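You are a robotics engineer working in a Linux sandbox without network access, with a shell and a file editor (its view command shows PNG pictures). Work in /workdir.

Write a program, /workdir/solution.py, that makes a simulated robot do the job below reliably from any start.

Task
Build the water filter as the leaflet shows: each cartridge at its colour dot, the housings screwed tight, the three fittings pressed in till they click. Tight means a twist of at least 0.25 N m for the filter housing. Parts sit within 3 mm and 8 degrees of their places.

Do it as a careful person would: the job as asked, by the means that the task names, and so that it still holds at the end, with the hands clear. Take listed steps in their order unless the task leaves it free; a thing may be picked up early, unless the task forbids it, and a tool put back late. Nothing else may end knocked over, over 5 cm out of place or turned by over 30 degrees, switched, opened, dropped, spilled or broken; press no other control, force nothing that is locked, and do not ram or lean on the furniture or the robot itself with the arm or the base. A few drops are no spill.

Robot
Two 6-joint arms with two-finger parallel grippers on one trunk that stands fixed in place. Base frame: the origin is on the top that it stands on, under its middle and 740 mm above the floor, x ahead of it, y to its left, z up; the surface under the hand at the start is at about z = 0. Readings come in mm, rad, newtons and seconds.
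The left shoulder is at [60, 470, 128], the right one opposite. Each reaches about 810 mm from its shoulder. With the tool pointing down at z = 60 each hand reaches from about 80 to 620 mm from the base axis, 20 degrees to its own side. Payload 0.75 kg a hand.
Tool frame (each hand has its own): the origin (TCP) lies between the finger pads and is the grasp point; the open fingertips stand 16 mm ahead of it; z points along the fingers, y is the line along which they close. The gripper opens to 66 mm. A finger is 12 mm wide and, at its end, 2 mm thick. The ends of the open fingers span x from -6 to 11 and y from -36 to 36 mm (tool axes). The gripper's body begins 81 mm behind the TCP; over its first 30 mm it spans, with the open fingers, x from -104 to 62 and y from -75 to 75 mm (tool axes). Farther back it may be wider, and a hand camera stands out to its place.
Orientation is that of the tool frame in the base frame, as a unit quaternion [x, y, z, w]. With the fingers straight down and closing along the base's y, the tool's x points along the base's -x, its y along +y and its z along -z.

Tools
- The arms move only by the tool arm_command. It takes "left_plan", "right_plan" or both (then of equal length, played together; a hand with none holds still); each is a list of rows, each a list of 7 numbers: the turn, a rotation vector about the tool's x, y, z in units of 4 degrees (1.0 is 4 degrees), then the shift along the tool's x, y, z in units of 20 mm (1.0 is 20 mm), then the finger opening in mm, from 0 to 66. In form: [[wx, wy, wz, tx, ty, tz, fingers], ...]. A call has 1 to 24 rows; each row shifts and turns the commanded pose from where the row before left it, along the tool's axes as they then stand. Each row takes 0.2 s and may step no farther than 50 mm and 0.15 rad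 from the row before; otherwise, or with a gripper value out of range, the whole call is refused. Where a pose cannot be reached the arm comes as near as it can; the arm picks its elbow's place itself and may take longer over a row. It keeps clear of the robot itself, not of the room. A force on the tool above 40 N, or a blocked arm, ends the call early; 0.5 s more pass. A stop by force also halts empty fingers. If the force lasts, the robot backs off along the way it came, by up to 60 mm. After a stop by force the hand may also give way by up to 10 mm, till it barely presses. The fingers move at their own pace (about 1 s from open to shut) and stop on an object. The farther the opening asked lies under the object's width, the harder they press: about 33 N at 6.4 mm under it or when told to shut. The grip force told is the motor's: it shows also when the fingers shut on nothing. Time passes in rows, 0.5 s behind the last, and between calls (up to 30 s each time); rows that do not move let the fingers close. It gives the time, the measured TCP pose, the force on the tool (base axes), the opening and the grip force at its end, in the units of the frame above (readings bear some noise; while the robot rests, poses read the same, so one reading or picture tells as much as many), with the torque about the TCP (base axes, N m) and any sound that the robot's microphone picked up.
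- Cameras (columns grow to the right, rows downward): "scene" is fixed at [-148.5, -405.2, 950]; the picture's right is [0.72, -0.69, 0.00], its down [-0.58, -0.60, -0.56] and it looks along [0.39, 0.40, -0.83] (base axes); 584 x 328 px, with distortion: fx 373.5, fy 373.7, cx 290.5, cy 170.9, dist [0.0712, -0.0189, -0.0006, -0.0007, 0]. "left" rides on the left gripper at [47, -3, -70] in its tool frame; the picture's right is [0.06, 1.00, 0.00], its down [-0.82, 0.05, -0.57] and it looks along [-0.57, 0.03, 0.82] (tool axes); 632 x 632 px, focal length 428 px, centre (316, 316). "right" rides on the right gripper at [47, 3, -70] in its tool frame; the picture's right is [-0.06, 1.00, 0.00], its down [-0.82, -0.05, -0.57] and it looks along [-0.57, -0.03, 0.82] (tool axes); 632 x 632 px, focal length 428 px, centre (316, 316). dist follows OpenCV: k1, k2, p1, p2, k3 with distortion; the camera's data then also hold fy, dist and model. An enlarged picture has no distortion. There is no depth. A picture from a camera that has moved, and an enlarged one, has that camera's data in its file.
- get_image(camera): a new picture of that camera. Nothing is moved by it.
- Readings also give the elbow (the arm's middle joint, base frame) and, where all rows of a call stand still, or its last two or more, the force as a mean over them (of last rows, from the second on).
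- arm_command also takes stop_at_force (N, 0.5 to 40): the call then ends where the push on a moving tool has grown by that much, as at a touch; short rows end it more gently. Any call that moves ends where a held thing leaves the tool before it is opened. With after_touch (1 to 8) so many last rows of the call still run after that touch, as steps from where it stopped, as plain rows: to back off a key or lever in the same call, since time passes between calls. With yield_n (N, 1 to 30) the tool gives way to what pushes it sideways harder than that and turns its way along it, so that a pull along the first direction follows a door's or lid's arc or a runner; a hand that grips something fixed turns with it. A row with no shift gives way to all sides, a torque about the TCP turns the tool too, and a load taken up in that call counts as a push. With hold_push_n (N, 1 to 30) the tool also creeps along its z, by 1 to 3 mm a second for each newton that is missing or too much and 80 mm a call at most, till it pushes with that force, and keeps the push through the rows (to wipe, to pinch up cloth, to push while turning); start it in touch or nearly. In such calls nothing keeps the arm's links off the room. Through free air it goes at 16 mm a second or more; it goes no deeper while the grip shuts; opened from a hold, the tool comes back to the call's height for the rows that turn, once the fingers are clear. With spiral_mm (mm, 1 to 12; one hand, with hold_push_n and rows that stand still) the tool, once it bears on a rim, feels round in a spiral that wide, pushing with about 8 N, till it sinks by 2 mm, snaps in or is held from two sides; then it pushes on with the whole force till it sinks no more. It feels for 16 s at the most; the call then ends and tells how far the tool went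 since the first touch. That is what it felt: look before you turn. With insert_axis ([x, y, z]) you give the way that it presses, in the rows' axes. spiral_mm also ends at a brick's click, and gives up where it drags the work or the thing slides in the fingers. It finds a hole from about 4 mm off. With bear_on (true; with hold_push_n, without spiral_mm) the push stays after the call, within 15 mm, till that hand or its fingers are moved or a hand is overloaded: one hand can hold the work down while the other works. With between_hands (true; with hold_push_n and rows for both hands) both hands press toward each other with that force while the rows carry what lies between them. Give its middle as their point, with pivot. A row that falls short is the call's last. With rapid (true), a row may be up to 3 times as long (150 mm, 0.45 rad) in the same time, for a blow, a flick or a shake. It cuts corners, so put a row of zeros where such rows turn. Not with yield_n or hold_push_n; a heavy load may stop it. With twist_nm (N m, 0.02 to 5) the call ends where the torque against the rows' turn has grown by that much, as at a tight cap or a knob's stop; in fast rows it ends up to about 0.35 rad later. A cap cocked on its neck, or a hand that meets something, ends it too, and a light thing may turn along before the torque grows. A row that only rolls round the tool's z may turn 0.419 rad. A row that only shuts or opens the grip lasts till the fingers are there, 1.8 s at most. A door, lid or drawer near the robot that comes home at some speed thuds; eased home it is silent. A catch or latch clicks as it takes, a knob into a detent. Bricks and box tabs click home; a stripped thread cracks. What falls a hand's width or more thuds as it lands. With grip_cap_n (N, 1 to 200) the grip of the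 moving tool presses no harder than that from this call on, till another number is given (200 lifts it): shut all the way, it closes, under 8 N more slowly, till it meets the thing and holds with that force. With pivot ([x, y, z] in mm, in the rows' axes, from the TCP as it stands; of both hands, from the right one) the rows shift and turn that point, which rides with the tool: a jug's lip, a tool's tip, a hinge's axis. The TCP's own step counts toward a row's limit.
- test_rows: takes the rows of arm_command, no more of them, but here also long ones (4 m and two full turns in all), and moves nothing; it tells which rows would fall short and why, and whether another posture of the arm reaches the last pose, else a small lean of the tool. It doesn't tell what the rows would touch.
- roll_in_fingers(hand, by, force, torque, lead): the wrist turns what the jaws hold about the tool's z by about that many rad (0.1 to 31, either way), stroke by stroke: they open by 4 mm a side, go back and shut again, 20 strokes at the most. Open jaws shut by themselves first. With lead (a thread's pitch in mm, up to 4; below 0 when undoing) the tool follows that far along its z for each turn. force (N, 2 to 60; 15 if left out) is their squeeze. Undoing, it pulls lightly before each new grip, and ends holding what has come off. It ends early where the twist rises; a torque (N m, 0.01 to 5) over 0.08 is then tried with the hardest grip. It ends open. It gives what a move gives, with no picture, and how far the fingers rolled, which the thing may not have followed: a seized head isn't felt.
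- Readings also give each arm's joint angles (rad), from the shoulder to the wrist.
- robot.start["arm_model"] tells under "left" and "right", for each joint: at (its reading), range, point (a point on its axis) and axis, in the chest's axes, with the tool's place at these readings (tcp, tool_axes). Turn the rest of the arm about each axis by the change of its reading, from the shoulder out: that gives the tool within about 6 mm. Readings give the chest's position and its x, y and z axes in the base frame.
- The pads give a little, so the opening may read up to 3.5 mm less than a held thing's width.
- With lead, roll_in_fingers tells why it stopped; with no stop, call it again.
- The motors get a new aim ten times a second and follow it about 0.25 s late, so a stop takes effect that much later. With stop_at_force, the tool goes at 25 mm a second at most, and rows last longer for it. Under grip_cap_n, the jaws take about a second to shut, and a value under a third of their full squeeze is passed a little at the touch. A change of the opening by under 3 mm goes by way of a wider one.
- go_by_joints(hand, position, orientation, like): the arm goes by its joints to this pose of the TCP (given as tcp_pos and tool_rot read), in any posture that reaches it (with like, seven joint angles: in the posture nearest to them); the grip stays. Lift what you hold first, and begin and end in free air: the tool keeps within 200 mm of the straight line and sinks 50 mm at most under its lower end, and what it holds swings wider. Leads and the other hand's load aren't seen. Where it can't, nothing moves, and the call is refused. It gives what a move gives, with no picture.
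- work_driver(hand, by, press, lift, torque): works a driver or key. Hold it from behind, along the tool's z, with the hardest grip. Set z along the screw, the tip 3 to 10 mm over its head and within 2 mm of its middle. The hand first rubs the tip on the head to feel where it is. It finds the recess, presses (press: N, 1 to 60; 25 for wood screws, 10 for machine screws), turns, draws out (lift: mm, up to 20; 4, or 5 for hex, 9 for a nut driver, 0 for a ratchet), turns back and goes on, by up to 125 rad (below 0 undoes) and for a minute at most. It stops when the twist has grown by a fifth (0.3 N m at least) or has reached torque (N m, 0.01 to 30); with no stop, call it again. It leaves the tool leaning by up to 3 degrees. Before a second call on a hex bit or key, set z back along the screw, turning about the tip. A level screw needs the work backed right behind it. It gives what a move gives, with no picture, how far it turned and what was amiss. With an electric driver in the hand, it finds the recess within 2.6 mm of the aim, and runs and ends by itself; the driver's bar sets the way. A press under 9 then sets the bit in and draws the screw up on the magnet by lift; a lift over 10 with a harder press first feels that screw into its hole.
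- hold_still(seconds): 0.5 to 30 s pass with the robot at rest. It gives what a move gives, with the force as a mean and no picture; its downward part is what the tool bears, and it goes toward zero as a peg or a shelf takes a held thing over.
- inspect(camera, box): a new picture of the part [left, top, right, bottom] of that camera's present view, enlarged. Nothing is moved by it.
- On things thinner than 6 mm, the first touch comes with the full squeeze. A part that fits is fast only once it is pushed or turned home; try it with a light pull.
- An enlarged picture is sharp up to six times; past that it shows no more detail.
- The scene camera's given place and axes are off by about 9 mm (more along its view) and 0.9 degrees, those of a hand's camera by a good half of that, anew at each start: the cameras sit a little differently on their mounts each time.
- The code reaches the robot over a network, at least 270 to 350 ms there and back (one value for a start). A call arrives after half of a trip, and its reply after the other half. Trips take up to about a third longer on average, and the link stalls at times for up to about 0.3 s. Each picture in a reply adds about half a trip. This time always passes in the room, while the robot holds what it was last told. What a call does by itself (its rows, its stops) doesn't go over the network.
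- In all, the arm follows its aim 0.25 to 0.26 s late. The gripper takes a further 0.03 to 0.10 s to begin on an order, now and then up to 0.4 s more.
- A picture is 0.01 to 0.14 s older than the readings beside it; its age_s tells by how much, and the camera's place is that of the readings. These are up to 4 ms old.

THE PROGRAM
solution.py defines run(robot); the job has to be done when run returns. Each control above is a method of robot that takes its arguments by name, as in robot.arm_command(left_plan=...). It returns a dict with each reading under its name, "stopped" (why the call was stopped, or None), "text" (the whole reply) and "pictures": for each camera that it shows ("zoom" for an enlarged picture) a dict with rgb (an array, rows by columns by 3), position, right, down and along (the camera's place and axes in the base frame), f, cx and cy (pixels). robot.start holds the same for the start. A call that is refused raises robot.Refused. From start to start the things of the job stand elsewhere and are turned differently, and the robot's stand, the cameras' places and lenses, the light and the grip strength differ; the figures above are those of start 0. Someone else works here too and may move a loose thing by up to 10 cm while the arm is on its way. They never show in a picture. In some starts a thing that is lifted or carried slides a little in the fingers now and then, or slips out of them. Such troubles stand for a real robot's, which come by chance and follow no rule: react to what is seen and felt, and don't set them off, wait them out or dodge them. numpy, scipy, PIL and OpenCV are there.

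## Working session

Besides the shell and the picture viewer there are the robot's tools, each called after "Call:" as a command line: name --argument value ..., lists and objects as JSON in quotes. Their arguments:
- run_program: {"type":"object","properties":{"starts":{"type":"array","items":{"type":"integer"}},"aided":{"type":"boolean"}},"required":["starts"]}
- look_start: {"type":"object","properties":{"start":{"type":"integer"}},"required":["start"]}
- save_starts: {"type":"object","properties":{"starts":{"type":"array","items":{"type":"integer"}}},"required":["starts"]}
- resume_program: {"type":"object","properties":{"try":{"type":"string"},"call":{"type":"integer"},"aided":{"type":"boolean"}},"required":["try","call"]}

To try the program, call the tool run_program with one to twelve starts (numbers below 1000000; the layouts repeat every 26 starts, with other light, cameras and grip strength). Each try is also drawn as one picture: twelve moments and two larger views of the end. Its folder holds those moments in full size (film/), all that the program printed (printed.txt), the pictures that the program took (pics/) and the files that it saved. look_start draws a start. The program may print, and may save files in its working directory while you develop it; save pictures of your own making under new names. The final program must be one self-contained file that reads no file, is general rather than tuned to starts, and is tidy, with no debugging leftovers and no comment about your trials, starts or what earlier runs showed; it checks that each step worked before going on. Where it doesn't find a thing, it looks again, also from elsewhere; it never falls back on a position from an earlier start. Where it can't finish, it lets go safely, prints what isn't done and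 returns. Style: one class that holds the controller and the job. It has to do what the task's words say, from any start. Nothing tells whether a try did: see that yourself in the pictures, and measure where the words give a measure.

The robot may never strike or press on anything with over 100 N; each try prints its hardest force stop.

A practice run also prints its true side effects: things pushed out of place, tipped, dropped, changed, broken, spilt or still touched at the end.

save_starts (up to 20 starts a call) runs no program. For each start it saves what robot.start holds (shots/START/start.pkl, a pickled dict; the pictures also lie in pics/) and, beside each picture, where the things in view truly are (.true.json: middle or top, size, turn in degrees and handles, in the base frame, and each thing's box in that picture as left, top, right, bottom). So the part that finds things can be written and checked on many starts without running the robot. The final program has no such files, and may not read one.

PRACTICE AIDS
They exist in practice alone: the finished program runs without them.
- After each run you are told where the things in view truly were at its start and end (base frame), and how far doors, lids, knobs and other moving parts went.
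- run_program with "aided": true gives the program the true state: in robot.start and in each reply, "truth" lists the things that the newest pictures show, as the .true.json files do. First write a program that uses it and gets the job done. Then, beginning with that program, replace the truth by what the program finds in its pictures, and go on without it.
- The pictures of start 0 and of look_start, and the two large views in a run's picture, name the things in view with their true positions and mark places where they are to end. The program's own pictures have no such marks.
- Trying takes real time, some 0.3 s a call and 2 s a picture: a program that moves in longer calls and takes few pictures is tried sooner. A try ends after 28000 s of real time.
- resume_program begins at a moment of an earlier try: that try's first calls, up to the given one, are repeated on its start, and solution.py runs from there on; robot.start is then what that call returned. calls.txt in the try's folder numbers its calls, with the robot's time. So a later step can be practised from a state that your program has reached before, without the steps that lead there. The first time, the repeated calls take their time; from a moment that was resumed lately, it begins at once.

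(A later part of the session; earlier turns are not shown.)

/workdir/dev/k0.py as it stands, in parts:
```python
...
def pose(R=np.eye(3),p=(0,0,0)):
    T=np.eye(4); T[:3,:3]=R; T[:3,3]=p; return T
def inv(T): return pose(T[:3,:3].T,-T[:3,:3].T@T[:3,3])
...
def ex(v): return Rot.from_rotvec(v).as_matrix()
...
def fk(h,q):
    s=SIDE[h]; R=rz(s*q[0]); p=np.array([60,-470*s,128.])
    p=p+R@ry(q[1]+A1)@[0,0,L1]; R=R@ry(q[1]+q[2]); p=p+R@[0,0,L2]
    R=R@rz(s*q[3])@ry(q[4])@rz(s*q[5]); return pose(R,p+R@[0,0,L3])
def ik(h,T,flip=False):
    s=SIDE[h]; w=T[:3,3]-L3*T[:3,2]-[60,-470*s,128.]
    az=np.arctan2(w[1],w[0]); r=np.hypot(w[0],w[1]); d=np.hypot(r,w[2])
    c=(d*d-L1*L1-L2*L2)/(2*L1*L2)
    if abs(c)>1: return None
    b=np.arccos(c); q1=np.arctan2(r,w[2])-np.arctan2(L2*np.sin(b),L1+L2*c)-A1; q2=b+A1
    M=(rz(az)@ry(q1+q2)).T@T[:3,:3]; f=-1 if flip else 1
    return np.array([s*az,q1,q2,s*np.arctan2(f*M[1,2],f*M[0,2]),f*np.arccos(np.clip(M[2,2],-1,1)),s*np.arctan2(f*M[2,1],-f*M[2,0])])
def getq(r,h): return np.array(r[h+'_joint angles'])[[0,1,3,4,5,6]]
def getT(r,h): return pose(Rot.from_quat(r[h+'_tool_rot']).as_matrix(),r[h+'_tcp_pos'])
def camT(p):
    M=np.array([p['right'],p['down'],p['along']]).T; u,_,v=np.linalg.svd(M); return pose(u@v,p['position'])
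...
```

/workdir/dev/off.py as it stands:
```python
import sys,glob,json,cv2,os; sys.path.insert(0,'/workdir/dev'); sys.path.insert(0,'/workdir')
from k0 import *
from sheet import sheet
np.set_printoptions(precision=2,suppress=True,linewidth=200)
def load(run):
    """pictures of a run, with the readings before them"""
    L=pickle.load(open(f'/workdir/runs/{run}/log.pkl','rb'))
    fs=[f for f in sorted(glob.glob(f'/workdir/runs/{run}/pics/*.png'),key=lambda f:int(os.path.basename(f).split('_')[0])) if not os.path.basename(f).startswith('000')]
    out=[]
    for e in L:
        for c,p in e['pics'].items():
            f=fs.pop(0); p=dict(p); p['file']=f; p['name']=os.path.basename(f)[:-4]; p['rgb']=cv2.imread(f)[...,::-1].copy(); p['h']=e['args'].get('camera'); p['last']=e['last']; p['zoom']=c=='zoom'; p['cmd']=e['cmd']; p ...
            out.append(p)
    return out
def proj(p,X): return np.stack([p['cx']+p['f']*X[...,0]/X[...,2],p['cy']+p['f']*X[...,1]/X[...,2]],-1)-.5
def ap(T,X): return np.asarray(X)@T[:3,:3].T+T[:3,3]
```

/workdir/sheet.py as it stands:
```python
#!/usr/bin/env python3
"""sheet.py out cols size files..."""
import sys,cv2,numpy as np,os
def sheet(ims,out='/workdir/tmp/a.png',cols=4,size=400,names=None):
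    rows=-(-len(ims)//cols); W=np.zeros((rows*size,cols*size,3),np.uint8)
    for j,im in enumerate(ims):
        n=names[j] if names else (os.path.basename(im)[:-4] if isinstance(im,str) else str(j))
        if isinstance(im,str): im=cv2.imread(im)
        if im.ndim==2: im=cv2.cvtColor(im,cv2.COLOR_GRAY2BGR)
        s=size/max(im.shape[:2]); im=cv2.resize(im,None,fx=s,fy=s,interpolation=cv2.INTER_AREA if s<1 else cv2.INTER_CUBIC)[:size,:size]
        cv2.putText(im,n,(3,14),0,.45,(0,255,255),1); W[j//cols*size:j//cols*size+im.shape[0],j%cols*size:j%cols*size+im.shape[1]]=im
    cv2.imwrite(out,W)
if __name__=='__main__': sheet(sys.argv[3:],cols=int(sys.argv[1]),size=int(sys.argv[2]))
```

```bash
cd /workdir/dev; python3 - <<'E'
from off import *
np.set_printoptions(precision=1)
h='right'; M=pose(ex([-0.4691,-0.4984,1.5747]),[47,2.8,-70.2])
for run in ['010_start19','008_start14']:
  L=pickle.load(open(f'/workdir/runs/{run}/log.pkl','rb'))
  for i,e in enumerate(L):
    if e['name']=='get_image':
        C=camT(e['pics'][h]); q=ik(h,C@inv(M)); n=L[i+1]['r'] if i+1<len(L) and L[i+1]['name']=='hold_still' else e['last']
        print(i,(ik(h,e['cmd'][h])-q)*1000,'tcp',(inv(getT(e['last'],h))@C)[:3,3],(inv(getT(n,h))@C)[:3,3],'jq',(inv(fk(h,getq(n,h)))@C)[:3,3],(getq(n,h)-q)*1000,n['chest position'])
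E
```

```text
4 [  1.4 -34.6   3.1   6.1  -1.    0.5] tcp [ 47.2   3.5 -70.3] [ 46.5   3.2 -70. ] jq [ 46.3   3.  -70. ] [ 0.2 -2.5  3.4 -0.9 -0.1 -0.7] [-0.2, 0.1, 128.1]
8 [  2.9 -39.4  12.7   3.   -7.6   7.2] tcp [ 47.    3.4 -70.4] [ 46.3   3.3 -70.2] jq [ 46.3   3.2 -70.7] [-0.3 -1.3  4.  -1.   0.4 -0.9] [-0.2, 0.1, 128.1]
12 [  2.3 -28.   -8.4   1.1   1.    4.1] tcp [ 46.6   3.4 -70.2] [ 46.2   3.3 -69.9] jq [ 46.2   3.5 -70. ] [-0.9 -2.9  4.  -0.9 -0.  -1. ] [-0.2, 0.1, 128.1]
16 [ -0.2 -30.3  -9.7   3.7   7.3   4. ] tcp [ 46.6   3.6 -70.4] [ 46.4   3.4 -70.3] jq [ 46.5   3.9 -70.9] [-1.4 -1.2  4.6 -2.3 -0.8 -1.1] [-0.2, 0.1, 128.1]
20 [  1.5 -35.    6.2  -0.   -4.3   6.3] tcp [ 46.4   3.2 -70.3] [ 46.1   3.2 -70.2] jq [ 46.5   3.7 -70.2] [-1.6 -2.9  4.6 -0.  -2.4 -1.9] [-0.2, 0.1, 128.1]
24 [ -0.5 -36.9   0.9   4.    1.5   4. ] tcp [ 46.7   3.1 -70.2] [ 46.5   3.  -70.2] jq [ 46.3   3.1 -69.6] [ 0.3 -2.8  2.3 -2.   0.4 -1.2] [-0.2, 0.1, 128.1]
28 [  1.1 -32.3  -5.7   3.8   4.3   6.3] tcp [ 46.6   3.3 -70.1] [ 46.4   3.3 -70. ] jq [ 46.7   3.3 -70.4] [-0.1 -1.2  2.6 -2.2 -0.8 -1.9] [-0.2, 0.1, 128.1]
32 [  3.9 -24.8 -13.2   1.5   4.4  10.6] tcp [ 46.8   3.2 -70.1] [ 46.5   3.1 -70.1] jq [ 46.8   3.5 -70.5] [-1.3 -0.7  2.2 -0.5 -0.7 -1.5] [-0.2, 0.1, 128.1]
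37 [ -1.7 -18.4  -7.6  -1.1   0.7  -0.3] tcp [ 46.5   3.2 -70. ] [ 46.5   3.2 -70. ] jq [ 46.8   3.4 -70. ] [-0.8 -2.3  2.8 -1.1 -2.4 -1.4] [-0.2, 0.1, 128.1]
40 [ -1.6 -19.2  -7.9  -2.8   0.3   1.8] tcp [ 46.5   3.4 -70.3] [ 46.5   3.4 -70.3] jq [ 46.7   3.3 -71. ] [-0.7 -1.   4.4 -0.8 -2.7 -1.3] [-0.2, 0.1, 128.1]
43 [ -0.3 -16.1 -13.2  -0.8   0.2   1.8] tcp [ 46.5   3.3 -70.3] [ 46.5   3.3 -70.3] jq [ 46.4   3.7 -70.4] [-1.5 -2.   4.2 -0.8 -0.8 -1.4] [-0.2, 0.1, 128.1]
46 [ -0.5 -16.9 -17.2  -1.2   2.5   4.4] tcp [ 47.    3.3 -70. ] [ 47.    3.3 -70. ] jq [ 46.8   3.8 -70.4] [-1.6 -0.8  2.1 -1.2 -0.5 -1.8] [-0.2, 0.1, 128.1]
49 [ -0.3 -19.5  -6.5   0.2  -1.9   0.6] tcp [ 46.8   3.1 -70.2] [ 46.8   3.1 -70.2] jq [ 46.7   2.9 -70.1] [ 0.5 -1.4  1.8 -1.8 -1.  -0.6] [-0.2, 0.1, 128.1]
52 [ -1.7 -18.4  -8.1  -0.9  -0.    1.1] tcp [ 46.6   3.3 -70. ] [ 46.6   3.3 -70. ] jq [ 46.9   3.4 -70.7] [-0.8 -0.3  2.3 -0.9 -1.1 -2.1] [-0.2, 0.1, 128.1]
3 [ -6.  -16.8   1.8   2.   -2.7  -2. ] tcp [ 46.4   3.  -70.2] [ 46.5   3.  -70.3] jq [ 46.3   3.1 -70.1] [-1.  -1.9  1.3  0.   1.3 -2. ] [-0.0, 0.1, 127.9]
17 [  5.5 -11.4  -3.9   0.3   1.8   8.9] tcp [ 46.2   2.7 -70.2] [ 46.1   2.7 -70.2] jq [ 46.2   2.7 -70.3] [ 0.5 -1.4  1.7  0.3  2.7  0.9] [-0.0, 0.1, 127.9]
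40 [ -2.4  -5.9 -11.7   1.    0.2  -2.4] tcp [ 46.7   2.6 -70.1] [ 46.7   2.7 -70. ] jq [ 46.3   3.  -70.4] [-1.4 -1.   1.8  1.   2.1 -1.4] [-0.0, 0.1, 127.9]
54 [  3.1 -13.2  -2.7   0.5  -2.5   4.7] tcp [ 46.8   3.1 -70.4] [ 46.7   3.  -70.4] jq [ 46.6   2.8 -70.5] [ 0.1 -1.2  1.9  0.5 -0.5 -2.3] [-0.0, 0.1, 127.9]
58 [  0.5  -6.5 -23.9   0.5   5.2   3.7] tcp [ 46.7   2.2 -70.4] [ 46.9   2.1 -70.3] jq [ 47.    2.4 -70.2] [ 0.5  0.6 -1.   0.5  0.7  1.7] [-0.0, 0.1, 127.9]
72 [  3.1 -25.  -12.6   4.8   4.7   2. ] tcp [ 46.8   2.3 -70.3] [ 46.7   2.3 -70.1] jq [ 46.5   1.6 -69.8] [ 2.2 -1.   0.3  1.8  1.1  1. ] [-0.0, 0.1, 127.9]
95 [ -1.6  -7.8 -18.5   0.1   4.3  -1.7] tcp [ 47.    2.2 -70.3] [ 47.    2.3 -70.4] jq [ 46.8   1.9 -70.1] [ 1.4  0.3 -0.7  1.1  1.7  1.4] [-0.0, 0.1, 127.9]
109 [  5.  -30.1  -3.4   1.7  -3.    6.4] tcp [ 46.8   2.2 -70.2] [ 46.7   2.1 -70. ] jq [ 46.6   1.6 -70.2] [ 2.  -0.1  0.5  1.7  1.4  1.4] [-0.0, 0.1, 127.9]
113 [ -1.6 -32.7   1.1   9.2  -2.9  -1.8] tcp [ 46.5   2.7 -70.1] [ 46.4   2.6 -70. ] jq [ 46.8   2.8 -69.7] [-0.9 -1.9  2.1  0.9 -1.  -0. ] [-0.0, 0.1, 127.9]
127 [  4.  -27.1  -7.2   4.2   2.    3.8] tcp [ 46.5   2.2 -70.3] [ 46.5   2.  -70.2] jq [ 46.7   2.3 -70.1] [ 0.7 -1.3  0.9 -0.1 -0.1  0.6] [-0.0, 0.1, 127.9]
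150 [ -3.  -11.1 -11.7   6.8  -2.6  -2.7] tcp [ 46.8   2.4 -70.1] [ 47.    2.5 -70.1] jq [ 46.9   1.8 -70.4] [ 1.7 -0.4 -0.6  0.4  1.4  1.1] [-0.0, 0.1, 127.9]
164 [  4.3 -27.2  -6.1   6.5  -0.7   3.2] tcp [ 46.8   2.5 -70.3] [ 46.7   2.3 -70.3] jq [ 46.9   2.9 -70.4] [ 0.   0.5 -0.   0.1  0.2  0. ] [-0.0, 0.1, 127.9]
```

```bash
cd /workdir && ls && ls dev runs && cat dev/k0.py
```

```text
dev
lay.py
pics
runs
sheet.py
shots
solution.py
start0
tmp
dev:
cal1.py
cal2.py
cal3.py
cal4.py
e1.py
e2.py
e3.py
e4.py
e5.py
e6.py
fr1.py
fr2.py
fr3.py
geo1.py
geo2.py
k0.py
off.py

runs:
003_start0
004_start0
004_start26
005_start0
006_start0
007_start14
007_start19
007_start40
008_start14
009_start14
010_start19
import numpy as np, pickle, time
from scipy.spatial.transform import Rotation as Rot
SIDE={'left':-1.0,'right':1.0}
L1=np.hypot(59.55,300.); A1=np.arctan2(59.55,300.); L2=300.; L3=199.8
def rx(a): c,s=np.cos(a),np.sin(a); return np.array([[1,0,0],[0,c,-s],[0,s,c]])
def ry(a): c,s=np.cos(a),np.sin(a); return np.array([[c,0,s],[0,1,0],[-s,0,c]])
def rz(a): c,s=np.cos(a),np.sin(a); return np.array([[c,-s,0],[s,c,0],[0,0,1]])
def pose(R=np.eye(3),p=(0,0,0)):
    T=np.eye(4); T[:3,:3]=R; T[:3,3]=p; return T
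def inv(T): return pose(T[:3,:3].T,-T[:3,:3].T@T[:3,3])
def rv(R): return Rot.from_matrix(R).as_rotvec()
def ex(v): return Rot.from_rotvec(v).as_matrix()
DOWN=np.diag([-1.,1,-1])
def fk(h,q):
    s=SIDE[h]; R=rz(s*q[0]); p=np.array([60,-470*s,128.])
    p=p+R@ry(q[1]+A1)@[0,0,L1]; R=R@ry(q[1]+q[2]); p=p+R@[0,0,L2]
    R=R@rz(s*q[3])@ry(q[4])@rz(s*q[5]); return pose(R,p+R@[0,0,L3])
def ik(h,T,flip=False):
    s=SIDE[h]; w=T[:3,3]-L3*T[:3,2]-[60,-470*s,128.]
    az=np.arctan2(w[1],w[0]); r=np.hypot(w[0],w[1]); d=np.hypot(r,w[2])
    c=(d*d-L1*L1-L2*L2)/(2*L1*L2)
    if abs(c)>1: return None
    b=np.arccos(c); q1=np.arctan2(r,w[2])-np.arctan2(L2*np.sin(b),L1+L2*c)-A1; q2=b+A1
    M=(rz(az)@ry(q1+q2)).T@T[:3,:3]; f=-1 if flip else 1
    return np.array([s*az,q1,q2,s*np.arctan2(f*M[1,2],f*M[0,2]),f*np.arccos(np.clip(M[2,2],-1,1)),s*np.arctan2(f*M[2,1],-f*M[2,0])])
def getq(r,h): return np.array(r[h+'_joint angles'])[[0,1,3,4,5,6]]
def getT(r,h): return pose(Rot.from_quat(r[h+'_tool_rot']).as_matrix(),r[h+'_tcp_pos'])
def camT(p):
    M=np.array([p['right'],p['down'],p['along']]).T; u,_,v=np.linalg.svd(M); return pose(u@v,p['position'])
class Rig:
    def __init__(s,robot):
        s.robot=robot; s.r=robot.start; s.log=[]
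        s.cmd={h:getT(s.r,h) for h in SIDE}; s.grip={h:66 for h in SIDE}; s.n=0
    def call(s,name,**k):
        t=time.time(); r=getattr(s.robot,name)(**k); s.n+=1
        if 'left_tcp_pos' in r: s.r=r
        s.log.append(dict(n=s.n,name=name,args=k,cmd={h:s.cmd[h].copy() for h in SIDE},dt=time.time()-t,last={a:b for a,b in s.r.items() if a!='pictures'},
            r={a:b for a,b in r.items() if a!='pictures'},pics={c:{a:b for a,b in p.items() if a!='rgb'} for c,p in r.get('pictures',{}).items()}))
        return r
    def save(s): pickle.dump(s.log,open('log.pkl','wb'))
    def goj(s,h,T):
        q=ik(h,T); k={} if q is None else dict(like=[q[0],q[1],0,*q[2:]])
        old=s.cmd[h]; s.cmd[h]=T.copy()
        try: return s.call('go_by_joints',hand=h,position=list(T[:3,3]),orientation=list(Rot.from_matrix(T[:3,:3]).as_quat()),**k)
        except s.robot.Refused as e: s.cmd[h]=old; print('refused',e)
    def rows(s,h,Ts,g=None,step=30,turn=.12):
        out=[]; C=s.cmd[h]
        if g is not None: s.grip[h]=g
        for T in Ts:
            w=rv(C[:3,:3].T@T[:3,:3]); d=T[:3,3]-C[:3,3]; n=max(1,int(np.ceil(max(np.linalg.norm(w)/turn,np.linalg.norm(d)/step)))); C0=C
            for i in range(1,n+1):
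                N=pose(C0[:3,:3]@ex(w*i/n),C0[:3,3]+d*i/n); D=inv(C)@N
                out.append([*(rv(D[:3,:3])/np.radians(4)),*(D[:3,3]/20),s.grip[h]]); C=N
        s.cmd[h]=C; return [[float(x) for x in r] for r in out]
    def lin(s,h,T,g=None,step=30,turn=.12,wait=0,**k):
        R=s.rows(h,T if isinstance(T,list) else [T],g,step,turn); R+=[[0]*6+[s.grip[h]]]*wait
        for i in range(0,len(R),24):
            r=s.call('arm_command',**{h+'_plan':R[i:i+24]},**k)
            if r['stopped']: print('STOP',r['stopped']); break
        return r
    def pic(s,h): return s.call('get_image',camera=h)['pictures'][h]
    def zoom(s,h,P,rad):
        C=getT(s.r,h)@MOUNT[h]; c=(inv(C)@[*P,1])[:3]; u=316+428.4*c[:2]/c[2]; w=max(53,428.4*rad/c[2])
        u=np.clip(u,w,632-w)
        return s.call('inspect',camera=h,box=[int(u[0]-w),int(u[1]-w),int(u[0]+w),int(u[1]+w)])
MOUNT={'left':camT(dict(position=[47,-3,-70],right=[.06,1,0],down=[-.82,.05,-.57],along=[-.57,.03,.82])),
       'right':camT(dict(position=[47,3,-70],right=[-.06,1,0],down=[-.82,-.05,-.57],along=[-.57,-.03,.82]))}
def extra(r):
    return ' | '.join(l for l in r['text'].split('\n') if not l.startswith(('left_','right_','chest','left joints','right joints')))
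LO=np.array([-3.05,-1.81,.035,-3.05,-1.83,-3.05]); HI=np.array([3.05,1.22,3.1,3.05,2.19,3.05])
def ok(h,T):
    q=ik(h,T); return q is not None and np.all(q>LO+.03) and np.all(q<HI-.03) and q[2]>.35
def view(h,P,d,yaw,tilt=0,roll=0,v=-.25):
    R=rz(np.radians(yaw))@ry(np.radians(tilt))@rx(np.radians(roll))@DOWN
    c=MOUNT[h]@[0,v*d,d,1]; return pose(R,np.array(P)-R@c[:3])
def tr(r,name): return [t for t in r['truth'] if name in t['name']]
def jpath(h,A,B,step=40,turn=.14):
    a,b=ik(h,A),ik(h,B); n=1
    while True:
        P=[fk(h,a+(b-a)*i/n) for i in range(n+1)]
        if all(np.linalg.norm(P[i+1][:3,3]-P[i][:3,3])<step and np.linalg.norm(rv(P[i][:3,:3].T@P[i+1][:3,:3]))<turn for i in range(n)): return P[1:]
        n+=1
def over(g,h,T,z=190,wait=3):
    U=g.cmd[h].copy(); U[2,3]=max(U[2,3],z); V=T.copy(); V[2,3]=max(V[2,3],z)
    while not ok(h,U) and U[2,3]>g.cmd[h][2,3]: U[2,3]-=5
    while not ok(h,V) and V[2,3]>T[2,3]: V[2,3]-=5
    return g.lin(h,[U]+jpath(h,U,V)+[T],wait=wait,turn=.145,step=42)
```

```bash
cd /workdir && cat dev/off.py dev/geo1.py dev/cal1.py dev/cal4.py lay.py sheet.py
```

```text
import sys,glob,json,cv2,os; sys.path.insert(0,'/workdir/dev'); sys.path.insert(0,'/workdir')
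from k0 import *
from sheet import sheet
np.set_printoptions(precision=2,suppress=True,linewidth=200)
def load(run):
    """pictures of a run, with the readings before them"""
    L=pickle.load(open(f'/workdir/runs/{run}/log.pkl','rb'))
    fs=[f for f in sorted(glob.glob(f'/workdir/runs/{run}/pics/*.png'),key=lambda f:int(os.path.basename(f).split('_')[0])) if not os.path.basename(f).startswith('000')]
    out=[]
    for e in L:
        for c,p in e['pics'].items():
            f=fs.pop(0); p=dict(p); p['file']=f; p['name']=os.path.basename(f)[:-4]; p['rgb']=cv2.imread(f)[...,::-1].copy(); p['h']=e['args'].get('camera'); p['last']=e['last']; p['zoom']=c=='zoom'; p['cmd']=e['cmd']; p['truth']=e['r'].get('truth'); p['n']=e['n']; p['e']=e
            out.append(p)
    return out
def proj(p,X): return np.stack([p['cx']+p['f']*X[...,0]/X[...,2],p['cy']+p['f']*X[...,1]/X[...,2]],-1)-.5
def ap(T,X): return np.asarray(X)@T[:3,:3].T+T[:3,3]
from off import *
import itertools
from scipy.optimize import least_squares
def wb(rgb):
    im=rgb.astype(np.float32); ref=np.median(np.concatenate([im[540:600,5:25].reshape(-1,3),im[540:600,612:630].reshape(-1,3),im[290:320,10:50].reshape(-1,3),im[290:320,590:630].reshape(-1,3)]),0)
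    return im*(ref.mean()/ref)
def blobs(m,amin=15):
    n,lab,st,c=cv2.connectedComponentsWithStats(m.astype(np.uint8))
    return [c[i] for i in range(1,n) if amin<st[i,4]<6000 and st[i,4]>.45*st[i,2]*st[i,3]]
def coarse(p):
    im=cv2.GaussianBlur(wb(p['rgb']),(0,0),1); r,g,b=np.log(im+8).transpose(2,0,1); y=im.mean(2)
    bg=cv2.morphologyEx(y,cv2.MORPH_CLOSE,np.ones((45,45)))
    C=[blobs((r-b>.45)&(g-b>.2)),blobs((y<.5*bg)&(bg>120)),blobs((g-r>.25)&(g-b>.2)),blobs(b-r>.55),blobs((r-g>.45)&(g-b<.15))]
    X=np.array([[-85,-40,30],[0,-40,30],[85,-40,30],[-143,0,38],[143,-28,38]],float)
    K=np.array([[p['f'],0,p['cx']-.5],[0,p['f'],p['cy']-.5],[0,0,1]]); Tc=camT(p)
    b=[t for t in p['truth'] if 'base' in t['name']]
    if not b: return
    B=pose(rz(np.radians(b[0]['yaw'])),[*b[0]['centre'][:2],0]); T=inv(Tc)@B
    U=proj(p,ap(T,X)); best=None
    for k in range(5):
        for c in C[k]:
            d=c-U[k]
            if np.linalg.norm(d)>90: continue
            m=[]
            for j in range(5):
                if C[j]:
                    e=[np.linalg.norm(cc-U[j]-d) for cc in C[j]]
                    if min(e)<28: m.append((j,C[j][int(np.argmin(e))],min(e)))
            sc=len(m)-sum(x[2] for x in m)/100
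            if best is None or sc>best[0]: best=(sc,m)
    if best is None or len(best[1])<3: return
    J=[m[0] for m in best[1]]; V=np.array([m[1] for m in best[1]])
    f=lambda x:np.r_[(proj(p,ap(T@pose(ex(x[:3]),x[3:]),X[J]))-V).ravel(),x[:3]/.05,x[3:]/30]
    x=least_squares(f,np.zeros(6),loss='soft_l1').x
    return T@pose(ex(x[:3]),x[3:])
G0=dict(top=30,dy=-40,dr=7,px=85,nr=19,nz=46,bx=-143,by=0,br=9.5,bz=42,rx=143,ry=-28,rr=8.5,rz=42,sx=143,sy=28,sr=11,sz=42,spz=52,spr=4.5,no=21.5)
def circ(c,r,n=32):
    a=np.arange(n)*2*np.pi/n; N=np.c_[np.cos(a),np.sin(a),0*a]; return np.array(c)+r*N,N
def model(G,eye):
    """points, outward normals, channel, sign (+1: brighter outside)"""
    out=[]
    for i in(-1,0,1):
        out.append((*circ([i*G['px'],G['dy'],G['top']],G['dr']),0,1,None))
        out.append((*circ([i*G['px'],0,G['nz']],G['nr'],48),0,1,'far'))
        out.append((*circ([i*G['px'],0,G['nz']],G['no'],48),0,-1,'near'))
    for k in 'br':
        out.append((*circ([G[k+'x'],G[k+'y'],G[k+'z']],G[k+'r']),0,1,'far'))
        out.append((*circ([G[k+'x'],G[k+'y'],G['top']],G[k+'r']),0,1,'near'))
    P=[];N=[];S=[];V=[];ID=[]
    for j,(p,n,ch,s,side) in enumerate(out):
        d=eye-p; c=(d*n).sum(1)/np.linalg.norm(d,axis=1)
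        P.append(p);N.append(n);S.append(np.full(len(p),s));V.append(np.ones(len(p),bool) if side is None else (c<-.05 if side=='far' else c>.1)); ID.append(np.full(len(p),j))
    return [np.concatenate(a) for a in(P,N,S,V,ID)]
def search(p,Y,U,n,S,rng):
    t=np.arange(-rng-1,rng+1.01,.5); Q=(U[:,None]+n[:,None]*t[None,:,None]).astype(np.float32)
    pr=cv2.remap(Y,Q[...,0],Q[...,1],cv2.INTER_CUBIC,borderValue=np.nan); g=(pr[:,2:]-pr[:,:-2])*S[:,None]; bad=~np.isfinite(g).all(1); g=np.nan_to_num(g)
    k=np.clip(g.argmax(1),1,g.shape[1]-2); i=np.arange(len(k)); a,b,c=g[i,k-1],g[i,k],g[i,k+1]
    return t[k+1]+np.clip(.25*(a-c)/np.minimum(a-2*b+c,-1e-6),-.5,.5),(b>5)&~bad
def obs(p,T,G,rng):
    if 'Y' not in p:
        Y=cv2.GaussianBlur(p['rgb'].astype(np.float32).min(2),(0,0),.7)
        n,lab,st,_=cv2.connectedComponentsWithStats(cv2.morphologyEx(((p['rgb'].max(2)<85)&(np.ptp(p['rgb'],axis=2)<14)).astype(np.uint8),cv2.MORPH_OPEN,np.ones((5,5))))
        m=(st[lab,4]>12000)&(lab>0); Y[cv2.dilate(m.astype(np.uint8),np.ones((7,7)))>0]=np.nan; p['Y']=Y
    P,N,S,V,ID=model(G,inv(T)[:3,3]); U=proj(p,ap(T,P)); t=proj(p,ap(T,P+.1*np.cross([0,0,1],N)))-U; n=np.c_[t[:,1],-t[:,0]]; n/=np.linalg.norm(n,axis=1)[:,None]
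    n*=np.sign((n*(proj(p,ap(T,P+.1*N))-U)).sum(1))[:,None]
    d,good=search(p,p['Y'],U,n,S,rng); good&=V
    return good,(U+n*d[:,None])[good],n[good],P[good]
def refine(p,T,G):
    for rng in(10,6,4,2.5,2):
        good,Q,n,P=obs(p,T,G,rng)
        s=least_squares(lambda x:np.r_[((proj(p,ap(T@pose(ex(x[:3]),x[3:]),P))-Q)*n).sum(1),x[:3]*10,x[3:]/20],np.zeros(6),loss='cauchy',f_scale=rng/5,x_scale=[.01]*3+[1]*3); T=T@pose(ex(s.x[:3]),s.x[3:])
    return T,np.median(abs(s.fun)),good.sum()
if __name__=='__main__':
    Ps=[p for p in load('006_start0') if not p['zoom']]; G=dict(G0); Q=[]
    for p in Ps:
        T=coarse(p)
        if T is not None: p['T']=T; Q.append(p)
    keys=[k for k in G if k not in('top','px','sx','sy','sr','sz','spz','spr')]
    for it in range(5):
        for p in Q: p['T'],p['res'],p['cnt']=refine(p,p['T'],G)
        O=[obs(p,p['T'],G,5 if it<2 else 2.5) for p in Q]
        def f(x):
            H=dict(G); H.update(zip(keys,x[:len(keys)])); P=model(H,np.zeros(3))[0]; y=x[len(keys):].reshape(-1,6)
            return np.concatenate([((proj(p,ap(p['T']@pose(ex(v[:3]/100),v[3:]),P[o[0]]))-o[1])*o[2]).sum(1) for p,o,v in zip(Q,O,y)])
        x=least_squares(f,np.r_[[G[k] for k in keys],np.zeros(6*len(Q))],loss='soft_l1',f_scale=.5,max_nfev=12).x
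        G.update(zip(keys,x[:len(keys)]))
        for p,v in zip(Q,x[len(keys):].reshape(-1,6)): p['T']=p['T']@pose(ex(v[:3]/100),v[3:])
    print({k:round(float(v),2) for k,v in G.items()})
    B=pose(rz(np.radians(5)),[303,78,0])
    for p in Q:
        E=inv(camT(p))@B@inv(p['T']); print(p['name'],round(p['res'],2),p['cnt'],E[:3,3],np.degrees(rv(E[:3,:3])))
from off import *
from scipy.optimize import least_squares
out=pickle.load(open('../tmp/cal.pkl','rb')); cam=dict(f=428.4,cx=316,cy=316)
import geo1
PG=geo1.model(dict(geo1.G0,**{'dy': -38, 'dr': 6.84, 'nr': 18.24, 'nz': 45.731, 'bx': -145, 'by': 0, 'br': 9.903, 'bz': 43.47, 'rx': 145, 'ry': -28, 'rr': 8.927, 'rz': 43.322, 'no': 22.012}),np.zeros(3))[0]
def chain(h,q,geo=None):
    s=SIDE[h]; g=np.zeros((7,6)) if geo is None else geo.reshape(7,6); E=lambda i:pose(np.eye(3) if not g[i,:3].any() else ex(g[i,:3]),g[i,3:])
    F=[pose(p=[60,-470*s,128.])@E(0)@pose(rz(s*q[0]))]
    F.append(F[-1]@E(1)@pose(ry(q[1]))); F.append(F[-1]@pose(p=[59.55,0,300])@E(2)@pose(ry(q[2])))
    F.append(F[-1]@pose(p=[0,0,200])@E(3)@pose(rz(s*q[3]))); F.append(F[-1]@pose(p=[0,0,100])@E(4)@pose(ry(q[4]))); F.append(F[-1]@pose(p=[0,0,70])@E(5)@pose(rz(s*q[5]))); F.append(F[-1]@pose(p=[0,0,L3-70])@E(6))
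    return F
def grav(h,q):
    F=chain(h,q); m=[.8,.79,.32,.41,.115,.75]; c=[[0,0,0],[20,0,206],[0,0,106],[0,0,51],[0,0,47],[-10,0,40]]; s=SIDE[h]
    ax=[F[0][:3,2]*s,F[1][:3,1],F[2][:3,1],F[3][:3,2]*s,F[4][:3,1],F[5][:3,2]*s]
    return np.array([sum(np.cross(ap(F[k],c[k])-F[j][:3,3],[0,0,-9.81e-3*m[k]])@ax[j] for k in range(j,6)) for j in range(6)])
def prep(h,D):
    for d in D:
        q=ik(h,getT(d['last'],h)); qr=getq(d['last'],h); d['q']=qr if abs(q-qr).max()>.02 else q; d['tau']=grav(h,d['q']); d['e']=ik(h,d['cmd'])-d['q']
        d['P']=PG[d['good']]
        f=lambda v:((proj(cam,ap(pose(ex(v[:3]),v[3:])@d['T'],d['P']))-d['Q'])*d['n']).sum(1)
        for it in range(4):
            r=f(np.zeros(6)); J=np.array([f(e*1e-5)-r for e in np.eye(6)]).T*1e5; w=1/(1+(r/.4)**2); C=np.linalg.inv((J.T*w)@J); v=-C@(J.T*w)@r; d['T']=pose(ex(v[:3]),v[3:])@d['T']
        C*=.5**2
        d['W']=np.linalg.cholesky(np.linalg.inv(C+np.diag([.0005]*3+[.2]*3)**2)).T
def fit(h,D,use,show=False):
    b=[t for t in D[0]['truth'] if 'base' in t['name']][0]
    S=dict(base=[.5,.5,.005],mount=[.01]*3+[4]*3,off=[.05]*6,comp=[.01,.01,.01,.05,.05,.05],back=[.01]*6,dirb=[.01]*6,gain=[.01]*6,sin=[.01]*6,cos=[.01]*6,geo=([.003]*3+[1]*3)*7,sin2=[.01]*6,cos2=[.01]*6)
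    S={k:np.array(v) for k,v in S.items() if k in use+['base','mount','off']}; sig=np.concatenate(list(S.values()))
    def un(x): return dict(zip(S,np.split(x*sig,np.cumsum([len(v) for v in S.values()])[:-1])))
    def errs(x):
        P=un(x); B=pose(rz(np.radians(b['yaw'])+P['base'][2]),[*(b['centre'][:2]+P['base'][:2]),0]); M=MOUNT[h]@pose(ex(P['mount'][:3]),P['mount'][3:]); R=[]
        for d in D:
            q=d['q']; G=lambda k:P.get(k,0)
            qq=q+P['off']+G('comp')*d['tau']+G('back')*np.tanh(d['tau']/.05)+G('dirb')*np.tanh((d['e']+[0,.016,.012,0,0,0])/.002)+G('gain')*q+G('sin')*np.sin(q)+G('cos')*np.cos(q)+G('sin2')*np.sin(2*q)+G('cos2')*np.cos(2*q)
            E=inv(chain(h,qq,P.get('geo'))[-1]@M)@B@inv(d['T']); R.append(np.r_[rv(E[:3,:3]),E[:3,3]])
        return np.array(R)
    f=lambda x:np.r_[np.concatenate([d['W']@e for d,e in zip(D,errs(x))]),x]
    x=np.zeros(len(sig))
    for it in range(4):
        r=f(x); J=np.array([f(x+e*1e-4)-r for e in np.eye(len(x))]).T*1e4; dx=0*x; w=np.ones(len(r))
        for k in range(10):
            dx=-np.linalg.solve((J.T*w)@J,(J.T*w)@r); c=((r+J@dx)[:6*len(D)].reshape(-1,6)**2).sum(1); w[:6*len(D)]=np.repeat(1/(1+c/20),6)
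        x+=dx
    class s: pass
    s.x=x; s.cost=(20*np.log(1+c/20)).sum()+x@x; E=errs(x)
    X=np.array([np.cross(e[:3],d['T'][:3,3])+e[3:] for d,e in zip(D,E)])
    print(h,use,'cost',round(s.cost),'rot',np.degrees(np.median(abs(E[:,:3]),0))*1.5,'at base',np.median(abs(X),0)*1.5)
    if show:
        for k,v in un(s.x).items(): print('   ',k,v*(1000 if k not in('geo','mount','base') else 1))
    return E,X
if __name__=='__main__':
  for (run,h),D in list(out.items())[:6]:
    prep(h,D); print(run)
    for use in([],['comp'],['comp','back'],['comp','dirb'],['comp','gain'],['comp','sin','cos'],['comp','geo']): fit(h,D,use,use==['comp','backx'])
src=open('cal1.py').read().split("if __name__")[0].replace("geo=([.003]*3+[1]*3)*7","geo=[.01]*3+[4]*3+([.002]*3+[.6]*3)*5+[1e-6]*6").replace("    return E,X","    return un(x)").replace("base=[.5,.5,.005]","base=[1e-3,1e-3,1e-6]")
exec(src.replace("q=ik(h,getT(d['last'],h));","q=ik(h,d['cam']@inv(MOUNT[h]));").replace("abs(q-qr).max()>.02","abs(q-qr).max()>.05"))
if not os.path.exists('../tmp/calP.pkl'):
    PP={}
    for (run,h),D in list(out.items()): prep(h,D); PP[int(run[9:]),h]=fit(h,D,['comp','geo'])
    pickle.dump(PP,open('../tmp/calP.pkl','wb'))
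PP=pickle.load(open('../tmp/calP.pkl','rb'))
def true(st,p):
    h=p['h']; P=PP[st,h]; q=ik(h,camT(p)@inv(MOUNT[h])); T=chain(h,q+P['off']+P['comp']*grav(h,q),P['geo'])[-1]
    return T,T@MOUNT[h]@pose(ex(P['mount'][:3]),P['mount'][3:])
def ortho(p,C,O,u,v,ur,vr,s,grid=10,gain=1):
    """picture resampled on the plane O+a*u+b*v"""
    a,b=np.meshgrid(np.arange(ur[0],ur[1],1/s),np.arange(vr[0],vr[1],1/s)); X=np.array(O)+a[...,None]*np.array(u)+b[...,None]*np.array(v); U=proj(p,ap(inv(C),X)).astype(np.float32)
    im=cv2.remap(np.clip(p['rgb'][...,::-1]*float(gain),0,255).astype(np.uint8),U[...,0],U[...,1],cv2.INTER_CUBIC); o=im.copy()
    for k in range(-1000,1000,grid):
        c=(0,255,255) if k%(5*grid)==0 else (255,160,0); x=int(round((k-ur[0])*s)); y=int(round((k-vr[0])*s))
        cv2.line(o,(x,0),(x,9999),c); cv2.line(o,(0,y),(9999,y),c)
    im=cv2.addWeighted(im,.75,o,.25,0)
    for k in range(-1000,1000,grid*(5 if grid*s<25 else 2)):
        cv2.putText(im,str(k),(int((k-ur[0])*s)+1,im.shape[0]-4),0,.4,(0,255,255)); cv2.putText(im,str(k),(1,int((k-vr[0])*s)-1),0,.4,(0,255,255))
    return im
import json, pickle, numpy as np, cv2
def things(i):
    seen={}
    for c in ['scene','left','right']:
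        for t in json.load(open(f'/workdir/shots/{i}/pics/000_{c}.true.json'))['things']:
            seen[(t['name'],tuple(t['centre']))]=t
    return list(seen.values())
if __name__=='__main__':
  W=np.full((5*300,6*330,3),255,np.uint8)
  for i in range(32):
    T=things(i)
    s=f'{i:2d} '
    for n in ['water filter base','inlet elbow','filter spout','drain stopper','water filter leaflet']:
        t=[t for t in T if t['name']==n]
        s+=n.split()[-1][:4]+' '+(f"{[int(x) for x in t[0]['centre']]} y{t[0]['yaw']:.0f} t{t[0]['tilt']}" if t else '??')+' | '
    print(s)
    if i>=30: continue
    ox,oy=(i%6)*330,(i//6)*300
    P=lambda x,y:(int(ox+165-y*.25),int(oy+260-x*.25))
    cv2.putText(W,str(i),(ox+5,oy+20),0,.6,(0,0,0),2)
    cv2.rectangle(W,(ox,oy),(ox+330,oy+300),(0,0,0))
    for y in(470,-470): cv2.circle(W,P(60,y),25,(0,0,0))
    cv2.circle(W,P(0,0),10,(0,0,0))
    col={'orange':(0,128,255),'green':(0,200,0),'black':(0,0,0),'inlet':(255,0,0),'drain':(0,0,255)}
    for t in T:
        c=col.get(t['name'].split()[0],(120,120,120)); a=np.radians(t['yaw']); sx,sy,sz=t['size']
        if t['tilt']>45: sx=sz
        if 'spout' in t['name']: c=(255,0,255)
        if sx==sy: cv2.circle(W,P(*t['centre'][:2]),int(sx/8),c,-1 if c[0]!=120 else 1)
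        else:
            pts=[P(t['centre'][0]+u*sx/2*np.cos(a)-v*sy/2*np.sin(a),t['centre'][1]+u*sx/2*np.sin(a)+v*sy/2*np.cos(a)) for u,v in((1,1),(1,-1),(-1,-1),(-1,1))]
            cv2.polylines(W,[np.array(pts)],True,c)
  cv2.imwrite('tmp/a.png',W)
#!/usr/bin/env python3
"""sheet.py out cols size files..."""
import sys,cv2,numpy as np,os
def sheet(ims,out='/workdir/tmp/a.png',cols=4,size=400,names=None):
    rows=-(-len(ims)//cols); W=np.zeros((rows*size,cols*size,3),np.uint8)
    for j,im in enumerate(ims):
        n=names[j] if names else (os.path.basename(im)[:-4] if isinstance(im,str) else str(j))
        if isinstance(im,str): im=cv2.imread(im)
        if im.ndim==2: im=cv2.cvtColor(im,cv2.COLOR_GRAY2BGR)
        s=size/max(im.shape[:2]); im=cv2.resize(im,None,fx=s,fy=s,interpolation=cv2.INTER_AREA if s<1 else cv2.INTER_CUBIC)[:size,:size]
        cv2.putText(im,n,(3,14),0,.45,(0,255,255),1); W[j//cols*size:j//cols*size+im.shape[0],j%cols*size:j%cols*size+im.shape[1]]=im
    cv2.imwrite(out,W)
if __name__=='__main__': sheet(sys.argv[3:],cols=int(sys.argv[1]),size=int(sys.argv[2]))
```

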